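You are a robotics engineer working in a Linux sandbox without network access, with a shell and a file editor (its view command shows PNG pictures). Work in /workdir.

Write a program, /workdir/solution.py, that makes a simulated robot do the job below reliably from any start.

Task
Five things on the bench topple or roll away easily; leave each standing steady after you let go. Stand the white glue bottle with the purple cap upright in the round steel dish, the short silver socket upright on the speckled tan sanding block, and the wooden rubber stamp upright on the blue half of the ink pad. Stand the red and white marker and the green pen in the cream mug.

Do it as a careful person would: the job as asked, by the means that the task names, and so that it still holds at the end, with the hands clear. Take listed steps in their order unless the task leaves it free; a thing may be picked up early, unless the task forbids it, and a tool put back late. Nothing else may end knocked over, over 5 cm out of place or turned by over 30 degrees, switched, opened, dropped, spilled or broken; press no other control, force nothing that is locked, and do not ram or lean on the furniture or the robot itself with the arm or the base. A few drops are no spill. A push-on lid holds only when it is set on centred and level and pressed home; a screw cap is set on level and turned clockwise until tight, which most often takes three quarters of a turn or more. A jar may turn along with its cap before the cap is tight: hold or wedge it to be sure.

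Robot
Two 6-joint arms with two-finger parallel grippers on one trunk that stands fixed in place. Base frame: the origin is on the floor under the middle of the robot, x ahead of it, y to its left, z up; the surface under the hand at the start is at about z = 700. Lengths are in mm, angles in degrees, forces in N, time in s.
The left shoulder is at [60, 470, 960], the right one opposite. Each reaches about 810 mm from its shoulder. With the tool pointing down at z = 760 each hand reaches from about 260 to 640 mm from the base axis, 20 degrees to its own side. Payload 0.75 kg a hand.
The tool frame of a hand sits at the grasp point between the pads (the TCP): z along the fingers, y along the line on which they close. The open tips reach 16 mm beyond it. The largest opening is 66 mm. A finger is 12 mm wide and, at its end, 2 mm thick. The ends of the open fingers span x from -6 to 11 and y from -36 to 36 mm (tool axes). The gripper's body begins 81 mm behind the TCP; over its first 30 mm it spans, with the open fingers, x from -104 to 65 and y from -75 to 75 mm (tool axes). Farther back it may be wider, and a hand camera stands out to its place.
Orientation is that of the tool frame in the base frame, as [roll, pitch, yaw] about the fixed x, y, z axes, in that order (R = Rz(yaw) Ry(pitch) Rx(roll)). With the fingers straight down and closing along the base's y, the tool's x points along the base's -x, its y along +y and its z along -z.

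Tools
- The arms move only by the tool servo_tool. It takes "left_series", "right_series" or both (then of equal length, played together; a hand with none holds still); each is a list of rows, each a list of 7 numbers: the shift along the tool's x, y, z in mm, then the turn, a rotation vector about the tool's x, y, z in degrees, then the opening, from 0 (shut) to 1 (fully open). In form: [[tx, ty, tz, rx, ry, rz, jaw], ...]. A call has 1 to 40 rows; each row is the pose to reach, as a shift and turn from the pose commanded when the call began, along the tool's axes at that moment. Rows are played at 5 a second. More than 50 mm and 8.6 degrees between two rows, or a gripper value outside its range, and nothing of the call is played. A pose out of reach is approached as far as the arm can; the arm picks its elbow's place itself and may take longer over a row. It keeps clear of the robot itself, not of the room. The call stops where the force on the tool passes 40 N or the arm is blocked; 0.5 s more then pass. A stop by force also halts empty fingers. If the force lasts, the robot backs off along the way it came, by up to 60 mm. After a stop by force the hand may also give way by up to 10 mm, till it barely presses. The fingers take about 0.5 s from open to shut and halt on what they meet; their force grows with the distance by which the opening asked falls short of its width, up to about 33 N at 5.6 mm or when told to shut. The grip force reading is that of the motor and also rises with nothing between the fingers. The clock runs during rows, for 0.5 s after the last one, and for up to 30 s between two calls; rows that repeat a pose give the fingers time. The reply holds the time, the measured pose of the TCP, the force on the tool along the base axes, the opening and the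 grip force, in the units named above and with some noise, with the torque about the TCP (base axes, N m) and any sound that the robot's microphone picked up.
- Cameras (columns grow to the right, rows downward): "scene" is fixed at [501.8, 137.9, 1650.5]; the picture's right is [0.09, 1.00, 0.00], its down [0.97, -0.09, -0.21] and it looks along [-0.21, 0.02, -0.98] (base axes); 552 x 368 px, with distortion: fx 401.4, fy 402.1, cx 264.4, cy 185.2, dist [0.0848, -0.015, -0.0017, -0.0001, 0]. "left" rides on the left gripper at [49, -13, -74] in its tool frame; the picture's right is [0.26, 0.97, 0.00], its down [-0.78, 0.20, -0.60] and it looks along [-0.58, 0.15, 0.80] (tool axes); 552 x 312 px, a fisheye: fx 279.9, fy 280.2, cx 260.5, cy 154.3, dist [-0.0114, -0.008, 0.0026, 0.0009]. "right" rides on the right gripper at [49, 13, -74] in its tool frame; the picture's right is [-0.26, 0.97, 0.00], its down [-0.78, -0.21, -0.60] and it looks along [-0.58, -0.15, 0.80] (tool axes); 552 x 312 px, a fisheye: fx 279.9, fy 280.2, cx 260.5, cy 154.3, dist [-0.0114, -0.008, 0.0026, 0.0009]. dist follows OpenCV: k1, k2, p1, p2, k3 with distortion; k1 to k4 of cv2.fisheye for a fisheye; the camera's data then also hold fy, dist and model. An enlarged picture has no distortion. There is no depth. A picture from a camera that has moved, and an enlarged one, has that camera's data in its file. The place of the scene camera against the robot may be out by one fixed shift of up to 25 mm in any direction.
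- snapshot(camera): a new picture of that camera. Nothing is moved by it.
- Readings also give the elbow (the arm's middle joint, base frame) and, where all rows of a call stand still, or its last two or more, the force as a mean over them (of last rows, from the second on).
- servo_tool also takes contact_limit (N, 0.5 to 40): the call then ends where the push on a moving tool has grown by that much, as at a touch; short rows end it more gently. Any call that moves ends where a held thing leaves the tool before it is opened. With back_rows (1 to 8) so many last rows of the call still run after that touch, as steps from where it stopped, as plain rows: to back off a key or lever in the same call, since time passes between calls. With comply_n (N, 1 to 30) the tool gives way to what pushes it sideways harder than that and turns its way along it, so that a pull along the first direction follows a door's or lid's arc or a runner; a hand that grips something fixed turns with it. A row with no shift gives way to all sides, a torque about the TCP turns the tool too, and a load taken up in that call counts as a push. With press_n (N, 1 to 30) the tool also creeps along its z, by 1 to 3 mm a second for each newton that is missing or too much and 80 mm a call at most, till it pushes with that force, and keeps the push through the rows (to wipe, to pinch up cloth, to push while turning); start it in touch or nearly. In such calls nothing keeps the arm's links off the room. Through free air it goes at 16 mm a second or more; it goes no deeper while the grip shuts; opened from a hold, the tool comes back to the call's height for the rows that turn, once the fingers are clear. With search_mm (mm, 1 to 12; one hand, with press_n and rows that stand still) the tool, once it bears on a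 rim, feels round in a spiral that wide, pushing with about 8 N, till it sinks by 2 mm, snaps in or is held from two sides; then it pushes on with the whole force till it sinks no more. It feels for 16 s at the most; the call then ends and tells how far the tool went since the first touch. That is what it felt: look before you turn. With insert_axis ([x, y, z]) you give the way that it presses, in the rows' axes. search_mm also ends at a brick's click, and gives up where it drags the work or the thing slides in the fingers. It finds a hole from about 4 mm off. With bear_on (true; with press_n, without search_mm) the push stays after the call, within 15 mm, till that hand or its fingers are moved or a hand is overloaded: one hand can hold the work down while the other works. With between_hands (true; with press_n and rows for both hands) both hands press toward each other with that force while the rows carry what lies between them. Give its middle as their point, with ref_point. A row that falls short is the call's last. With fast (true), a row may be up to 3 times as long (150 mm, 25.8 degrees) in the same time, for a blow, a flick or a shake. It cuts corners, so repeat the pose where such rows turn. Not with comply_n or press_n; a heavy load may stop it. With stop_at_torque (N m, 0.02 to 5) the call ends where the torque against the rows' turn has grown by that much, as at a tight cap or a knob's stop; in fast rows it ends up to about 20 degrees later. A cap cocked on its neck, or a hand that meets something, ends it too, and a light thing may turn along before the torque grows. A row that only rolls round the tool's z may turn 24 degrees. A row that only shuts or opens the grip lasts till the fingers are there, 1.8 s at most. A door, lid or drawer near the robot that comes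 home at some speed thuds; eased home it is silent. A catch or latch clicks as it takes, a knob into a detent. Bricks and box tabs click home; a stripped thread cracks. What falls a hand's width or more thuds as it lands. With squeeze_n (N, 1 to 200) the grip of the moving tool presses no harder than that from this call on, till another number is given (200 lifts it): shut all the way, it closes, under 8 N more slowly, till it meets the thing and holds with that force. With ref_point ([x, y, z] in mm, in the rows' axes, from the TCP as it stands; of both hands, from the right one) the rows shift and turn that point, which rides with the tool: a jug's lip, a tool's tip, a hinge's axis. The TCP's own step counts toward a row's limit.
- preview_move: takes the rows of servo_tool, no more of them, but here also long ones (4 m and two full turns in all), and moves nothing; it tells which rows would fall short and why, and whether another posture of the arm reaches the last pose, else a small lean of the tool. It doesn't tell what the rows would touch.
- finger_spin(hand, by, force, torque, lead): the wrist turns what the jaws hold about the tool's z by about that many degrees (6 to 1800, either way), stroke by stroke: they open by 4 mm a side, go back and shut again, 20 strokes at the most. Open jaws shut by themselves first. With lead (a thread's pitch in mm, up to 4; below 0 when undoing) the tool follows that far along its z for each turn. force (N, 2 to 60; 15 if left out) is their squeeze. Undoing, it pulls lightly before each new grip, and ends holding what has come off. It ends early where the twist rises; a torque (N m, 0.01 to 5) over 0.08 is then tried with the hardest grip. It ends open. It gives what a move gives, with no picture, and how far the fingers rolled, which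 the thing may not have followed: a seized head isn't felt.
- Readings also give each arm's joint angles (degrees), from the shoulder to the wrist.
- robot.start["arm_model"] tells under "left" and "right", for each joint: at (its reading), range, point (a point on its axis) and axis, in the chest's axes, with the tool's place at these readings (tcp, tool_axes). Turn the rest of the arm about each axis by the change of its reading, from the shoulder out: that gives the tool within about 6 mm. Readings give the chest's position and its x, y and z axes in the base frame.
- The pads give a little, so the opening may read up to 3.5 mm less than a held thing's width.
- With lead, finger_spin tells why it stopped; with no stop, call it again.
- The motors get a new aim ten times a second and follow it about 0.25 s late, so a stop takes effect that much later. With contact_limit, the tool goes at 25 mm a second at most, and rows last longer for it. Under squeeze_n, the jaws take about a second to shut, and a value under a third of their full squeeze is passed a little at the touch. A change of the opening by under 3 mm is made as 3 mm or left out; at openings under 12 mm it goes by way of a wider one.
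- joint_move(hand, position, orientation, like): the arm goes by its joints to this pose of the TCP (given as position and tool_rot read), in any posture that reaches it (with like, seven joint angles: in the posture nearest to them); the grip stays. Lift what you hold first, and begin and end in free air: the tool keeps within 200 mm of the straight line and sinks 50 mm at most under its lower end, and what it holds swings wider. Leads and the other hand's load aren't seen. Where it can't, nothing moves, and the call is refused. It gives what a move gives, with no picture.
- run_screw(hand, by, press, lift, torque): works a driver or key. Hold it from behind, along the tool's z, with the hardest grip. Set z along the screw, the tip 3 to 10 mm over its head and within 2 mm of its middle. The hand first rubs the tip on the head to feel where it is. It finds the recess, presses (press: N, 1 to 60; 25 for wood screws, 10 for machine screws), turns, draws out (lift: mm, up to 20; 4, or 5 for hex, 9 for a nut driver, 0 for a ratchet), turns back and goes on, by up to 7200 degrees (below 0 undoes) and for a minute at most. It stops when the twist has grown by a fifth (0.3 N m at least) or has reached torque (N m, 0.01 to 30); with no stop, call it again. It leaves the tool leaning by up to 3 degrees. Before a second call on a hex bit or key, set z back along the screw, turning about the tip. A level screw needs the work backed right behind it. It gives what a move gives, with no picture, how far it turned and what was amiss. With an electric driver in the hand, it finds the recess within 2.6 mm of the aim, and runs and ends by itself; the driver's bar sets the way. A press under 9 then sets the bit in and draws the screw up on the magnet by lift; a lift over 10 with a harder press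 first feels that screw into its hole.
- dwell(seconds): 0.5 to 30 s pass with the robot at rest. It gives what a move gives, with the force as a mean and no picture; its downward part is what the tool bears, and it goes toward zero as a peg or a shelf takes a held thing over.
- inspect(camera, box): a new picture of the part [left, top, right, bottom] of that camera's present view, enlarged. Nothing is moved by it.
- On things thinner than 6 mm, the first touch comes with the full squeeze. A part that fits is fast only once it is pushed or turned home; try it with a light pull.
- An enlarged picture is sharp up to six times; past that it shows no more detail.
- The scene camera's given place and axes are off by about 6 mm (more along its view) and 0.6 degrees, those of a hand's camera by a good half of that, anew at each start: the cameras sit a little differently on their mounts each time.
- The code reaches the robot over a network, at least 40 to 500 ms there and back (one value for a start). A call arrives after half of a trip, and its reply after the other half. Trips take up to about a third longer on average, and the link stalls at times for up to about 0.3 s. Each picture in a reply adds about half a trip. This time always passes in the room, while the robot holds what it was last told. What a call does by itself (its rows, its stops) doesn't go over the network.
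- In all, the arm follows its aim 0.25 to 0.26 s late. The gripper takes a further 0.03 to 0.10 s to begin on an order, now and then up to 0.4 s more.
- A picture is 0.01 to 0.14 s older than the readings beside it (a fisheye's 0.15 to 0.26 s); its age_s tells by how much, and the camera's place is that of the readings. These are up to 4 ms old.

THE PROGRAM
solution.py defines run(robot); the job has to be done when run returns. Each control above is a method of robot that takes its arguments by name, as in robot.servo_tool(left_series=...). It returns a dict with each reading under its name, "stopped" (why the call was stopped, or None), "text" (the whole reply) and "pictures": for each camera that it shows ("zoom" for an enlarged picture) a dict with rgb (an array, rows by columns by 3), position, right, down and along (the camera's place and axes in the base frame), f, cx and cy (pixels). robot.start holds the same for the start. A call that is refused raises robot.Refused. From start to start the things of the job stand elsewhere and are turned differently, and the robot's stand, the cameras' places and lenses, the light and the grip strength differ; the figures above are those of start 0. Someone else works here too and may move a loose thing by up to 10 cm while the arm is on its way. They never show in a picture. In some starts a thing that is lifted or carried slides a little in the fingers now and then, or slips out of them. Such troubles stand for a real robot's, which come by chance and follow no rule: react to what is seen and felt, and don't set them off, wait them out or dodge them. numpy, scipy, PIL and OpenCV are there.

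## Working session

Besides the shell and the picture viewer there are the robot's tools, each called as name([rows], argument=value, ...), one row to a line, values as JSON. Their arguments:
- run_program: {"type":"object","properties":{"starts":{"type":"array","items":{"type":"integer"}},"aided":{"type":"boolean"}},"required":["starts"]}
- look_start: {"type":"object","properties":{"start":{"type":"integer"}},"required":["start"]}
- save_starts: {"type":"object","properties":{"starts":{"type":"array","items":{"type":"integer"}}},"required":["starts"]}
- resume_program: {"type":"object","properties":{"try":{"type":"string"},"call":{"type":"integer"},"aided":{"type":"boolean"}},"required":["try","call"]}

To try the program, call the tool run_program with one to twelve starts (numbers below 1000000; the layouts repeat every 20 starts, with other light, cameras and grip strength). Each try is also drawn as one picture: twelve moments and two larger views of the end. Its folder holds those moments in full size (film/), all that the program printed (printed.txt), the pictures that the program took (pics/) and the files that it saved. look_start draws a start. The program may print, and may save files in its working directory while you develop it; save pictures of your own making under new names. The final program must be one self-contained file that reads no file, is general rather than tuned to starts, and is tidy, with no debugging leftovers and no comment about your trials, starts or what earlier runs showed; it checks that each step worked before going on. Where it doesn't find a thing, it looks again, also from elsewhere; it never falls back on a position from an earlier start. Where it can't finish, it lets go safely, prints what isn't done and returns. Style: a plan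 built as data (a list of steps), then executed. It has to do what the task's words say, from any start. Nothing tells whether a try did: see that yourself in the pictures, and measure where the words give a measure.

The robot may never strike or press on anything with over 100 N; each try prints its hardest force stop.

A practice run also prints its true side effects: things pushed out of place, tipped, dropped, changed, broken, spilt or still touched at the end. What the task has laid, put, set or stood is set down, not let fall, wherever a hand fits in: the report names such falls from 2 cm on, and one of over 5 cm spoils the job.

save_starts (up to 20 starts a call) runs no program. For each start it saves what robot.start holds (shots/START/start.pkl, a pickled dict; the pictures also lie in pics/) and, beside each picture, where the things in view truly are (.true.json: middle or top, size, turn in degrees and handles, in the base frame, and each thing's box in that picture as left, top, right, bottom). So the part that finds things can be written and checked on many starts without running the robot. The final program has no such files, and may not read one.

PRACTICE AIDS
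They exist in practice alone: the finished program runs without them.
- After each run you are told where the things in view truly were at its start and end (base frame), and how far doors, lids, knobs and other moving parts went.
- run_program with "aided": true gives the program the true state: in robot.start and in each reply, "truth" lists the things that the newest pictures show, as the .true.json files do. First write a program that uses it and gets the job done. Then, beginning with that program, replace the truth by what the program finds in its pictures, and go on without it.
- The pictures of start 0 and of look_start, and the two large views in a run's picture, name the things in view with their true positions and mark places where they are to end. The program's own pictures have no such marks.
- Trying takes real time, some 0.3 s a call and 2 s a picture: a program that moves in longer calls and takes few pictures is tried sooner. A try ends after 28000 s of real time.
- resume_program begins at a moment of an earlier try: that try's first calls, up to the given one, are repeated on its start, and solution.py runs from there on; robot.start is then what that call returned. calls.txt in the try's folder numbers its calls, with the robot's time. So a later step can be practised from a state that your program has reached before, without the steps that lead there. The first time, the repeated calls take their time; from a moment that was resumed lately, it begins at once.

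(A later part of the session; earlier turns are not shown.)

run_program(starts=[123,124,125,126,127,128,129,130,131,132,133,134])

```text
start 123: the program ran to its end; ended at 544 s after 281 calls; force stops 0; side effects: none; picture: runs/034_start123/film.png
truly, at the start (base frame, mm): glue bottle middle [362.0, -281.0, 787.0], turned -5.0 degrees; screw dish top [500.0, -240.0, 714.0], turned -90.0 degrees; 19 mm socket middle [390.0, -154.0, 714.0], turned -157.0 degrees; sanding block middle [550.0, -100.0, 715.0], turned -90.0 degrees; rubber stamp middle [484.0, 79.0, 739.0], turned -127.0 degrees; ink pad top [329.0, 167.0, 714.0], turned -89.0 degrees; marker pen middle [265.0, -130.0, 709.0], turned 2.0 degrees; mug middle [437.0, -67.0, 747.0], turned -162.0 degrees; pen middle [328.0, 55.0, 705.0], turned 10.0 degrees; ink pad middle [365.0, 168.0, 708.0], turned -89.0 degrees; spray bottle trigger middle [494.0, -466.0, 925.0], turned to -0.0 degrees (shut 0.0, open 20.0); steel parts dish middle [500.0, -240.0, 721.0], turned -90.0 degrees; spray bottle middle [530.0, -460.0, 835.0], turned 10.0 degrees; spare plate screw middle [493.0, -342.0, 704.0], turned -70.0 degrees; spare plate screw middle [478.0, -404.0, 704.0], turned 170.0 degrees; spare plate screw middle [524.0, -358.0, 704.0], turned 40.0 degrees
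truly, at the end (base frame, mm): glue bottle middle [506.0, -236.0, 801.0], turned -9.0 degrees; screw dish top [500.0, -240.0, 714.0], turned -90.0 degrees; 19 mm socket middle [552.0, -99.0, 744.0], turned -127.0 degrees; sanding block middle [550.0, -100.0, 715.0], turned -90.0 degrees; rubber stamp middle [328.0, 165.0, 753.0], turned -85.0 degrees; ink pad top [329.0, 167.0, 714.0], turned -89.0 degrees; marker pen middle [412.0, 0.0, 771.0], turned 19.0 degrees; mug middle [383.0, -8.0, 747.0], turned -163.0 degrees; pen middle [386.0, 4.0, 767.0], turned -88.0 degrees
truly, parts that move: spray bottle trigger turns from 0 (shut) to 20 (open) degrees: -0 at the start, -0 to -0 on the way, -0 at the end; spare castor wheel turns from 0 (shut) to 360 (open) degrees: -0 at the start, -0 to -0 on the way, -0 at the end; parts drawer slides from 0 (shut) to 330 (open) mm: 0 at the start, 0 to 0 on the way, 0 at the end; tool drawer slides from 0 (shut) to 330 (open) mm: 0 at the start, 0 to 0 on the way, 0 at the end
socket to block: something else isn't where it was
done: all five things stand in their places

start 124: the program ran to its end; ended at 607 s after 278 calls; force stops 0; side effects: none; picture: runs/034_start124/film.png
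truly, at the start (base frame, mm): glue bottle middle [253.0, -164.0, 787.0], turned -32.0 degrees; screw dish top [500.0, -40.0, 714.0], turned -90.0 degrees; 19 mm socket middle [324.0, 150.0, 714.0], turned 97.0 degrees; sanding block middle [550.0, 100.0, 715.0], turned -90.0 degrees; rubber stamp middle [583.0, 231.0, 739.0], turned -138.0 degrees; ink pad top [316.0, 350.0, 714.0], turned -88.0 degrees; marker pen middle [278.0, -34.0, 709.0], turned 98.0 degrees; mug middle [438.0, 120.0, 747.0], turned 0.0 degrees; pen middle [362.0, 224.0, 705.0], turned -16.0 degrees; spray bottle trigger middle [494.0, -266.0, 925.0], turned to -0.0 degrees (shut 0.0, open 20.0); ink pad middle [352.0, 352.0, 708.0], turned -88.0 degrees; steel parts dish middle [500.0, -40.0, 721.0], turned -90.0 degrees; spare plate screw middle [494.0, -142.0, 704.0], turned -70.0 degrees; spray bottle middle [530.0, -260.0, 835.0], turned 10.0 degrees; spare plate screw middle [478.0, -204.0, 704.0], turned 170.0 degrees; spare plate screw middle [524.0, -158.0, 704.0], turned 40.0 degrees
truly, at the end (base frame, mm): glue bottle middle [500.0, -40.0, 801.0], turned -13.0 degrees; screw dish top [500.0, -40.0, 714.0], turned -90.0 degrees; 19 mm socket middle [551.0, 96.0, 744.0], turned 68.0 degrees; sanding block middle [550.0, 100.0, 715.0], turned -90.0 degrees; rubber stamp middle [314.0, 350.0, 753.0], turned -86.0 degrees; ink pad top [316.0, 350.0, 714.0], turned -88.0 degrees; marker pen middle [429.0, 134.0, 772.0], turned 39.0 degrees; mug middle [438.0, 120.0, 747.0], turned 0.0 degrees; pen middle [441.0, 124.0, 773.0], turned -136.0 degrees
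truly, parts that move: spray bottle trigger turns from 0 (shut) to 20 (open) degrees: -0 at the start, -0 to -0 on the way, -0 at the end; parts drawer slides from 0 (shut) to 330 (open) mm: 0 at the start, 0 to 0 on the way, 0 at the end; spare castor wheel turns from 0 (shut) to 360 (open) degrees: -0 at the start, -0 to -0 on the way, -0 at the end; raised staple slides from 0 (shut) to 4 (open) mm: 0 at the start, 0 to 0 on the way, 0 at the end; tool drawer slides from 0 (shut) to 330 (open) mm: 0 at the start, 0 to 0 on the way, 0 at the end
done: all five things stand in their places

start 125: the program ran to its end; ended at 738 s after 318 calls; force stops 0; side effects: none; picture: runs/034_start125/film.png
truly, at the start (base frame, mm): glue bottle middle [570.0, -139.0, 787.0], turned -161.0 degrees; screw dish top [665.0, 113.0, 714.0], turned -45.0 degrees; 19 mm socket middle [403.0, 103.0, 714.0], turned 160.0 degrees; sanding block middle [601.0, 247.0, 715.0], turned -45.0 degrees; rubber stamp middle [436.0, 322.0, 739.0], turned -30.0 degrees; ink pad top [356.0, 278.0, 714.0], turned 127.0 degrees; marker pen middle [431.0, -6.0, 709.0], turned 27.0 degrees; mug middle [484.0, 192.0, 747.0], turned -67.0 degrees; pen middle [294.0, 103.0, 705.0], turned -24.0 degrees; ink pad middle [327.0, 256.0, 708.0], turned 127.0 degrees
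truly, at the end (base frame, mm): glue bottle middle [663.0, 117.0, 801.0], turned -163.0 degrees; screw dish top [665.0, 113.0, 714.0], turned -45.0 degrees; 19 mm socket middle [606.0, 247.0, 744.0], turned 150.0 degrees; sanding block middle [603.0, 247.0, 715.0], turned -45.0 degrees; rubber stamp middle [356.0, 278.0, 753.0], turned -54.0 degrees; ink pad top [356.0, 278.0, 714.0], turned 127.0 degrees; marker pen middle [466.0, 198.0, 771.0], turned 41.0 degrees; mug middle [484.0, 192.0, 747.0], turned -67.0 degrees; pen middle [451.0, 212.0, 773.0], turned -124.0 degrees
truly, parts that move: spray bottle trigger turns from 0 (shut) to 20 (open) degrees: -0 at the start, -0 to -0 on the way, -0 at the end; parts drawer slides from 0 (shut) to 330 (open) mm: 0 at the start, 0 to 0 on the way, 0 at the end; spare castor wheel turns from 0 (shut) to 360 (open) degrees: -0 at the start, -0 to -0 on the way, -0 at the end; tool drawer slides from 0 (shut) to 330 (open) mm: 0 at the start, 0 to 0 on the way, 0 at the end
done: all five things stand in their places

start 126: the simulator could not run this start; take another

start 127: the program ran to its end; ended at 714 s after 340 calls; force stops 0; side effects: none; picture: runs/034_start127/film.png
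truly, at the start (base frame, mm): glue bottle middle [414.0, -279.0, 787.0], turned 20.0 degrees; screw dish top [550.0, -240.0, 714.0], turned -90.0 degrees; 19 mm socket middle [423.0, -181.0, 714.0], turned -107.0 degrees; sanding block middle [600.0, -100.0, 715.0], turned -90.0 degrees; rubber stamp middle [575.0, 55.0, 739.0], turned 122.0 degrees; ink pad top [471.0, 133.0, 714.0], turned 92.0 degrees; marker pen middle [298.0, -234.0, 709.0], turned 94.0 degrees; mug middle [417.0, -75.0, 747.0], turned -177.0 degrees; pen middle [399.0, -2.0, 705.0], turned 4.0 degrees; ink pad middle [435.0, 131.0, 708.0], turned 92.0 degrees; spray bottle trigger middle [544.0, -466.0, 925.0], turned to -0.0 degrees (shut 0.0, open 20.0)
truly, at the end (base frame, mm): glue bottle middle [554.0, -239.0, 801.0], turned 10.0 degrees; screw dish top [550.0, -240.0, 714.0], turned -90.0 degrees; 19 mm socket middle [600.0, -99.0, 744.0], turned -90.0 degrees; sanding block middle [600.0, -100.0, 715.0], turned -90.0 degrees; rubber stamp middle [471.0, 130.0, 753.0], turned 93.0 degrees; ink pad top [471.0, 133.0, 714.0], turned 92.0 degrees; marker pen middle [450.0, -77.0, 772.0], turned -24.0 degrees; mug middle [417.0, -75.0, 747.0], turned -177.0 degrees; pen middle [437.0, -88.0, 766.0], turned 152.0 degrees
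truly, parts that move: spray bottle trigger turns from 0 (shut) to 20 (open) degrees: -0 at the start, -0 to -0 on the way, -0 at the end; spare castor wheel turns from 0 (shut) to 360 (open) degrees: -0 at the start, -0 to -0 on the way, -0 at the end; parts drawer slides from 0 (shut) to 330 (open) mm: 0 at the start, 0 to 0 on the way, 0 at the end; tool drawer slides from 0 (shut) to 330 (open) mm: 0 at the start, 0 to 0 on the way, 0 at the end
marker to mug: the marker isn't where it was
marker to mug: the marker slipped out of the fingers
done: all five things stand in their places

start 128: the program ran to its end; ended at 559 s after 283 calls; force stops 0; side effects: none; picture: runs/034_start128/film.png
truly, at the start (base frame, mm): glue bottle middle [349.0, -73.0, 787.0], turned -34.0 degrees; screw dish top [550.0, 10.0, 714.0], turned -90.0 degrees; 19 mm socket middle [388.0, 130.0, 714.0], turned 137.0 degrees; sanding block middle [600.0, 150.0, 715.0], turned -90.0 degrees; rubber stamp middle [526.0, 344.0, 739.0], turned -61.0 degrees; ink pad top [387.0, 359.0, 714.0], turned 56.0 degrees; marker pen middle [377.0, 79.0, 709.0], turned -4.0 degrees; mug middle [486.0, 184.0, 747.0], turned 176.0 degrees; pen middle [283.0, 200.0, 705.0], turned -110.0 degrees; spray bottle trigger middle [544.0, -216.0, 925.0], turned to -0.0 degrees (shut 0.0, open 20.0); ink pad middle [357.0, 379.0, 708.0], turned 56.0 degrees; steel parts dish middle [550.0, 10.0, 721.0], turned -90.0 degrees; spare plate screw middle [544.0, -92.0, 704.0], turned -70.0 degrees; spare plate screw middle [528.0, -154.0, 704.0], turned 170.0 degrees; spray bottle middle [580.0, -210.0, 835.0], turned 10.0 degrees; spare plate screw middle [574.0, -108.0, 704.0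], turned 40.0 degrees
truly, at the end (base frame, mm): glue bottle middle [550.0, 11.0, 801.0], turned 26.0 degrees; 19 mm socket middle [594.0, 166.0, 744.0], turned 60.0 degrees; sanding block middle [600.0, 150.0, 715.0], turned -90.0 degrees; rubber stamp middle [390.0, 358.0, 753.0], turned -123.0 degrees; ink pad top [387.0, 359.0, 714.0], turned 56.0 degrees; marker pen middle [499.0, 167.0, 772.0], turned 84.0 degrees; mug middle [486.0, 184.0, 747.0], turned 176.0 degrees; pen middle [514.0, 176.0, 766.0], turned 88.0 degrees
truly, parts that move: spray bottle trigger turns from 0 (shut) to 20 (open) degrees: -0 at the start, -0 to -0 on the way, -0 at the end; parts drawer slides from 0 (shut) to 330 (open) mm: 0 at the start, 0 to 0 on the way, 0 at the end; spare castor wheel turns from 0 (shut) to 360 (open) degrees: -0 at the start, -0 to -0 on the way, -0 at the end; raised staple slides from 0 (shut) to 4 (open) mm: 0 at the start, 0 to 0 on the way, 0 at the end; tool drawer slides from 0 (shut) to 330 (open) mm: 0 at the start, 0 to 0 on the way, 0 at the end
done: all five things stand in their places

start 129: the program ran to its end; ended at 850 s after 294 calls; force stops 0; side effects: none; picture: runs/034_start129/film.png
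truly, at the start (base frame, mm): glue bottle middle [340.0, -284.0, 787.0], turned -76.0 degrees; screw dish top [550.0, -240.0, 714.0], turned -90.0 degrees; 19 mm socket middle [445.0, -289.0, 714.0], turned 74.0 degrees; sanding block middle [600.0, -100.0, 715.0], turned -90.0 degrees; rubber stamp middle [543.0, 113.0, 739.0], turned 55.0 degrees; ink pad top [397.0, 209.0, 714.0], turned -157.0 degrees; marker pen middle [305.0, -129.0, 709.0], turned 157.0 degrees; mug middle [495.0, -71.0, 747.0], turned 102.0 degrees; pen middle [270.0, 54.0, 705.0], turned -99.0 degrees; spray bottle trigger middle [544.0, -466.0, 925.0], turned to -0.0 degrees (shut 0.0, open 20.0); ink pad middle [411.0, 176.0, 708.0], turned -157.0 degrees
truly, at the end (base frame, mm): glue bottle middle [555.0, -235.0, 801.0], turned -86.0 degrees; screw dish top [550.0, -240.0, 714.0], turned -90.0 degrees; 19 mm socket middle [600.0, -85.0, 744.0], turned 90.0 degrees; sanding block middle [600.0, -100.0, 715.0], turned -90.0 degrees; rubber stamp middle [398.0, 208.0, 753.0], turned 24.0 degrees; ink pad top [397.0, 209.0, 714.0], turned -157.0 degrees; marker pen middle [516.0, -92.0, 773.0], turned 166.0 degrees; mug middle [495.0, -71.0, 747.0], turned 102.0 degrees; pen middle [270.0, 54.0, 705.0], turned -99.0 degrees
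truly, parts that move: spray bottle trigger turns from 0 (shut) to 20 (open) degrees: -0 at the start, -0 to -0 on the way, -0 at the end; parts drawer slides from 0 (shut) to 330 (open) mm: 0 at the start, 0 to 0 on the way, 0 at the end; spare castor wheel turns from 0 (shut) to 360 (open) degrees: -0 at the start, -0 to -0 on the way, -0 at the end; tool drawer slides from 0 (shut) to 330 (open) mm: 0 at the start, 0 to 0 on the way, 0 at the end
pen to mug: no arm has a clear way to do it
pen to mug: no arm has a clear way to do it
pen to mug: no arm has a clear way to do it
pen to mug: no arm has a clear way to do it
pen to mug: no arm has a clear way to do it
pen to mug: no arm has a clear way to do it
pen to mug: no arm has a clear way to do it
pen to mug: no arm has a clear way to do it
pen to mug: no arm has a clear way to do it
not done: the pen isn't standing on or in the mug

start 130: the program ran to its end; ended at 509 s after 269 calls; force stops 0; side effects: none; picture: runs/034_start130/film.png
truly, at the start (base frame, mm): glue bottle middle [276.0, -343.0, 787.0], turned 144.0 degrees; screw dish top [500.0, -290.0, 714.0], turned -90.0 degrees; 19 mm socket middle [339.0, -185.0, 714.0], turned 96.0 degrees; sanding block middle [550.0, -150.0, 715.0], turned -90.0 degrees; rubber stamp middle [502.0, 37.0, 739.0], turned -143.0 degrees; ink pad top [357.0, 113.0, 714.0], turned 90.0 degrees; marker pen middle [244.0, -184.0, 709.0], turned -34.0 degrees; mug middle [418.0, -82.0, 747.0], turned -163.0 degrees; pen middle [258.0, -101.0, 705.0], turned -13.0 degrees; spray bottle trigger middle [494.0, -516.0, 925.0], turned to -0.0 degrees (shut 0.0, open 20.0); spray bottle middle [530.0, -510.0, 835.0], turned 10.0 degrees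; ink pad middle [321.0, 113.0, 708.0], turned 90.0 degrees; steel parts dish middle [500.0, -290.0, 721.0], turned -90.0 degrees; spare plate screw middle [494.0, -392.0, 704.0], turned -70.0 degrees; spare plate screw middle [478.0, -454.0, 704.0], turned 170.0 degrees; spare plate screw middle [524.0, -408.0, 704.0], turned 40.0 degrees
truly, at the end (base frame, mm): glue bottle middle [504.0, -289.0, 801.0], turned 134.0 degrees; screw dish top [500.0, -290.0, 714.0], turned -90.0 degrees; 19 mm socket middle [549.0, -151.0, 744.0], turned -29.0 degrees; sanding block middle [550.0, -150.0, 715.0], turned -90.0 degrees; rubber stamp middle [356.0, 113.0, 753.0], turned -89.0 degrees; ink pad top [357.0, 113.0, 714.0], turned 90.0 degrees; marker pen middle [449.0, -73.0, 772.0], turned -2.0 degrees; mug middle [418.0, -82.0, 747.0], turned -163.0 degrees; pen middle [457.0, -90.0, 774.0], turned 10.0 degrees
truly, parts that move: spray bottle trigger turns from 0 (shut) to 20 (open) degrees: -0 at the start, -0 to -0 on the way, -0 at the end; parts drawer slides from 0 (shut) to 330 (open) mm: 0 at the start, 0 to 0 on the way, 0 at the end; spare castor wheel turns from 0 (shut) to 360 (open) degrees: -0 at the start, -0 to -0 on the way, -0 at the end; tool drawer slides from 0 (shut) to 330 (open) mm: 0 at the start, 0 to 0 on the way, 0 at the end
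pen to mug: the pen slipped out of the fingers
done: all five things stand in their places

start 131: the simulator could not run this start; take another

start 132: the program ran to its end; ended at 560 s after 274 calls; force stops 0; side effects: none; picture: runs/034_start132/film.png
truly, at the start (base frame, mm): glue bottle middle [317.0, -282.0, 787.0], turned 119.0 degrees; screw dish top [550.0, -240.0, 714.0], turned -90.0 degrees; 19 mm socket middle [434.0, -250.0, 714.0], turned -68.0 degrees; sanding block middle [600.0, -100.0, 715.0], turned -90.0 degrees; rubber stamp middle [510.0, 46.0, 739.0], turned -140.0 degrees; ink pad top [488.0, 201.0, 714.0], turned 125.0 degrees; marker pen middle [389.0, -171.0, 709.0], turned 164.0 degrees; mug middle [424.0, -59.0, 747.0], turned 20.0 degrees; pen middle [287.0, -49.0, 705.0], turned -89.0 degrees; spray bottle trigger middle [544.0, -466.0, 925.0], turned to -0.0 degrees (shut 0.0, open 20.0); ink pad middle [458.0, 180.0, 708.0], turned 125.0 degrees; steel parts dish middle [550.0, -240.0, 721.0], turned -90.0 degrees; spray bottle middle [580.0, -460.0, 835.0], turned 10.0 degrees; spare plate screw middle [543.0, -342.0, 704.0], turned -70.0 degrees
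truly, at the end (base frame, mm): glue bottle middle [556.0, -236.0, 801.0], turned 114.0 degrees; screw dish top [550.0, -240.0, 714.0], turned -90.0 degrees; 19 mm socket middle [601.0, -99.0, 744.0], turned -24.0 degrees; sanding block middle [600.0, -100.0, 715.0], turned -90.0 degrees; rubber stamp middle [487.0, 201.0, 753.0], turned -51.0 degrees; ink pad top [488.0, 201.0, 714.0], turned 125.0 degrees; marker pen middle [408.0, -49.0, 772.0], turned 102.0 degrees; mug middle [424.0, -59.0, 747.0], turned 20.0 degrees; pen middle [395.0, -59.0, 768.0], turned 101.0 degrees
truly, parts that move: spray bottle trigger turns from 0 (shut) to 20 (open) degrees: -0 at the start, -0 to -0 on the way, -0 at the end; parts drawer slides from 0 (shut) to 330 (open) mm: 0 at the start, 0 to 0 on the way, 0 at the end; spare castor wheel turns from 0 (shut) to 360 (open) degrees: -0 at the start, -0 to -0 on the way, -0 at the end; tool drawer slides from 0 (shut) to 330 (open) mm: 0 at the start, 0 to 0 on the way, 0 at the end; worn castor wheel turns from 0 (shut) to 360 (open) degrees: -0 at the start, -0 to -0 on the way, -0 at the end; lever keeper screw turns from 0 (shut) to 1080 (open) degrees: 0 at the start, 0 to 0 on the way, 0 at the end; keeper tab washer turns from 0 (shut) to 180 (open) degrees: -0 at the start, -0 to -0 on the way, -0 at the end
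done: all five things stand in their places

start 133: the simulator could not run this start; take another

start 134: the program ran to its end; ended at 552 s after 269 calls; force stops 0; side effects: none; picture: runs/034_start134/film.png
truly, at the start (base frame, mm): glue bottle middle [270.0, -348.0, 787.0], turned 36.0 degrees; screw dish top [500.0, -240.0, 714.0], turned -90.0 degrees; 19 mm socket middle [384.0, -301.0, 714.0], turned -73.0 degrees; sanding block middle [550.0, -100.0, 715.0], turned -90.0 degrees; rubber stamp middle [503.0, 70.0, 739.0], turned 99.0 degrees; ink pad top [375.0, 228.0, 714.0], turned -164.0 degrees; marker pen middle [325.0, -92.0, 709.0], turned 83.0 degrees; mug middle [419.0, -82.0, 747.0], turned 65.0 degrees; pen middle [247.0, 2.0, 705.0], turned 121.0 degrees; spray bottle trigger middle [494.0, -466.0, 925.0], turned to -0.0 degrees (shut 0.0, open 20.0); spray bottle middle [530.0, -460.0, 835.0], turned 10.0 degrees; spare plate screw middle [494.0, -342.0, 704.0], turned -70.0 degrees; spare plate screw middle [478.0, -404.0, 704.0], turned 170.0 degrees; spare plate screw middle [524.0, -358.0, 704.0], turned 40.0 degrees; steel parts dish middle [500.0, -240.0, 721.0], turned -90.0 degrees; ink pad middle [385.0, 193.0, 708.0], turned -164.0 degrees
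truly, at the end (base frame, mm): glue bottle middle [505.0, -240.0, 801.0], turned 39.0 degrees; screw dish top [500.0, -240.0, 714.0], turned -90.0 degrees; 19 mm socket middle [553.0, -100.0, 744.0], turned -103.0 degrees; sanding block middle [550.0, -100.0, 715.0], turned -90.0 degrees; rubber stamp middle [377.0, 229.0, 753.0], turned -164.0 degrees; ink pad top [375.0, 228.0, 714.0], turned -164.0 degrees; marker pen middle [425.0, -109.0, 773.0], turned 143.0 degrees; mug middle [419.0, -82.0, 747.0], turned 65.0 degrees; pen middle [424.0, -93.0, 766.0], turned 150.0 degrees
truly, parts that move: spray bottle trigger turns from 0 (shut) to 20 (open) degrees: -0 at the start, -0 to -0 on the way, -0 at the end; parts drawer slides from 0 (shut) to 330 (open) mm: 0 at the start, 0 to 0 on the way, 0 at the end; spare castor wheel turns from 0 (shut) to 360 (open) degrees: -0 at the start, -0 to -0 on the way, -0 at the end; tool drawer slides from 0 (shut) to 330 (open) mm: 0 at the start, 0 to 0 on the way, 0 at the end
done: all five things stand in their places
```

```bash
cd /workdir; pgrep -af t107 | head -3; wc -l v/mugv.txt; cat v/mugv.err | tail -3; grep -c . v/mugv.txt; awk '$4=="False" || $NF=="True"' v/mugv.txt | head -40; ls runs/034_start129/pics | grep png | tail -20 | tr '\n' ' '; cmp solution.py v/solution_034.py && echo same
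```

```text
995 v/mugv.txt
995
019_start15 42 None False off 80 score 0.12 shown 1.00 away 17 trace 68 astray False
019_start15 54 stamp False off 80 score 0.12 shown 1.00 away 18 trace 68 astray False
019_start15 59 stamp False off 80 score 0.12 shown 0.99 away 17 trace 68 astray False
019_start15 103 stamp True off 20 score 0.76 shown 1.00 away 0 trace None astray True
020_start49 124 stamp False off 6 score 0.25 shown 0.15 away 14 trace None astray False
020_start51 219 None False off 15 score 0.01 shown 0.32 away 14 trace None astray False
020_start53 68 None None off 47 score 0.00 shown 0.00 away 7 trace None astray True
020_start53 77 socket False off 47 score 0.04 shown 0.24 away 19 trace 53 astray False
020_start53 85 socket None off 47 score 0.00 shown 0.00 away 0 trace None astray True
021_start60 176 None False off 5 score 0.18 shown 0.14 away 12 trace None astray False
022_start65 84 bottle False off -1 score 0.11 shown 0.27 away 13 trace None astray False
022_start65 88 bottle False off -1 score 0.11 shown 0.27 away 13 trace None astray False
022_start65 91 bottle False off -1 score 0.11 shown 0.27 away 13 trace None astray False
022_start73 68 None False off -1 score 0.01 shown 0.29 away 21 trace None astray True
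022_start73 77 socket False off -1 score 0.00 shown 0.26 away 0 trace None astray True
022_start73 85 socket False off -1 score 0.00 shown 0.13 away 0 trace None astray False
022_start73 180 marker True off -1 score 0.69 shown 0.70 away 2 trace None astray True
022_start73 186 marker False off -1 score 0.12 shown 0.32 away 1 trace None astray False
022_start73 226 None True off -1 score 0.60 shown 0.84 away 0 trace None astray True
022_start73 231 None True off -1 score 0.60 shown 0.82 away 0 trace None astray True
022_start73 241 pen True off -1 score 0.66 shown 0.77 away 1 trace None astray True
022_start73 245 pen True off -1 score 0.65 shown 0.83 away 1 trace None astray True
026_start76 36 bottle False off -1 score 0.01 shown 0.15 away 12 trace None astray False
031_start103 17 None False off 70 score -0.01 shown 0.87 away 13 trace 86 astray False
033_start113 74 None None off 90 score 0.00 shown 0.00 away 0 trace None astray True
033_start113 79 None None off 90 score 0.00 shown 0.00 away 0 trace None astray True
033_start113 84 socket None off 90 score 0.00 shown 0.00 away 0 trace None astray True
320_zoom.png 321_zoom.png 322_zoom.png 323_zoom.png 324_zoom.png 325_zoom.png 326_zoom.png 327_zoom.png 328_zoom.png 329_zoom.png 330_zoom.png 331_zoom.png 333_zoom.png 334_zoom.png 335_zoom.png 336_zoom.png 337_zoom.png 338_zoom.png 339_zoom.png 340_zoom.png same
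```

View /workdir/runs/034_start129/film.png

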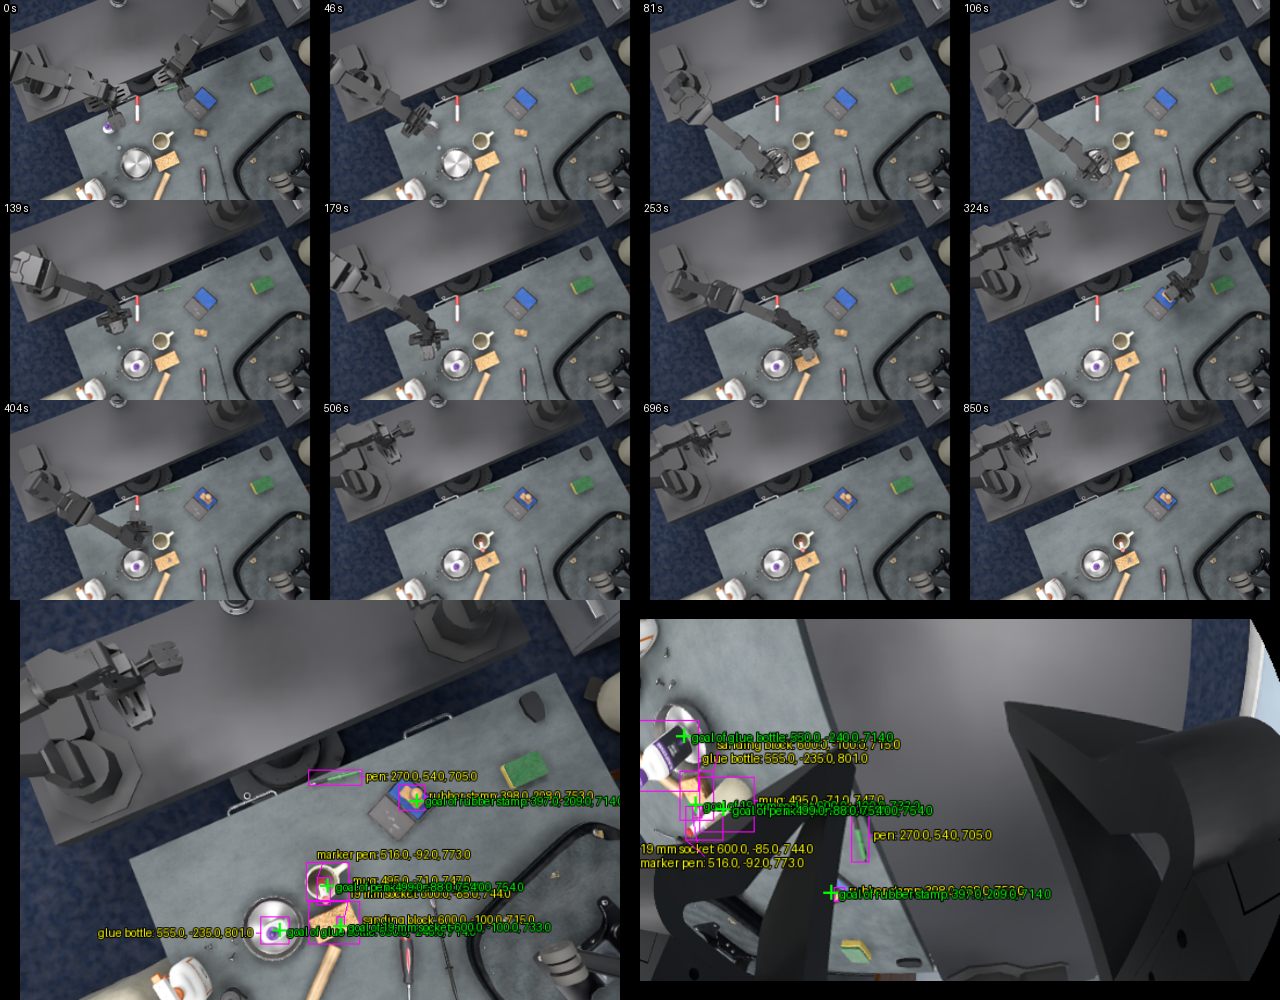

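```bash
cd /workdir && for d in runs/034_start*; do stat -c '%y %n' $d/film.png; done; stat -c '%y %n' v/solution_034.py v/mugv.txt; grep -n "dev only\|pickle\|open(" solution.py | head
```

```text
1970-01-01 00:00:00.000000000 +0000 runs/034_start123/film.png
1970-01-01 00:00:00.000000000 +0000 runs/034_start124/film.png
1970-01-01 00:00:00.000000000 +0000 runs/034_start125/film.png
1970-01-01 00:00:00.000000000 +0000 runs/034_start127/film.png
1970-01-01 00:00:00.000000000 +0000 runs/034_start128/film.png
1970-01-01 00:00:00.000000000 +0000 runs/034_start129/film.png
1970-01-01 00:00:00.000000000 +0000 runs/034_start130/film.png
1970-01-01 00:00:00.000000000 +0000 runs/034_start132/film.png
1970-01-01 00:00:00.000000000 +0000 runs/034_start134/film.png
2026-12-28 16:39:11.183070208 +0000 v/solution_034.py
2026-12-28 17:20:09.495947701 +0000 v/mugv.txtstat: cannot statx 'runs/034_start126/film.png': No such file or directory
stat: cannot statx 'runs/034_start131/film.png': No such file or directory
stat: cannot statx 'runs/034_start133/film.png': No such file or directory
```

```bash
cd /workdir && stat -c '%z %n' runs/034_start123/film.png runs/034_start134/film.png runs/034_start134
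```

```text
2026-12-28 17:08:35.635914530 +0000 runs/034_start123/film.png
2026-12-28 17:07:35.315911646 +0000 runs/034_start134/film.png
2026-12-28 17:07:36.375911697 +0000 runs/034_start134
```

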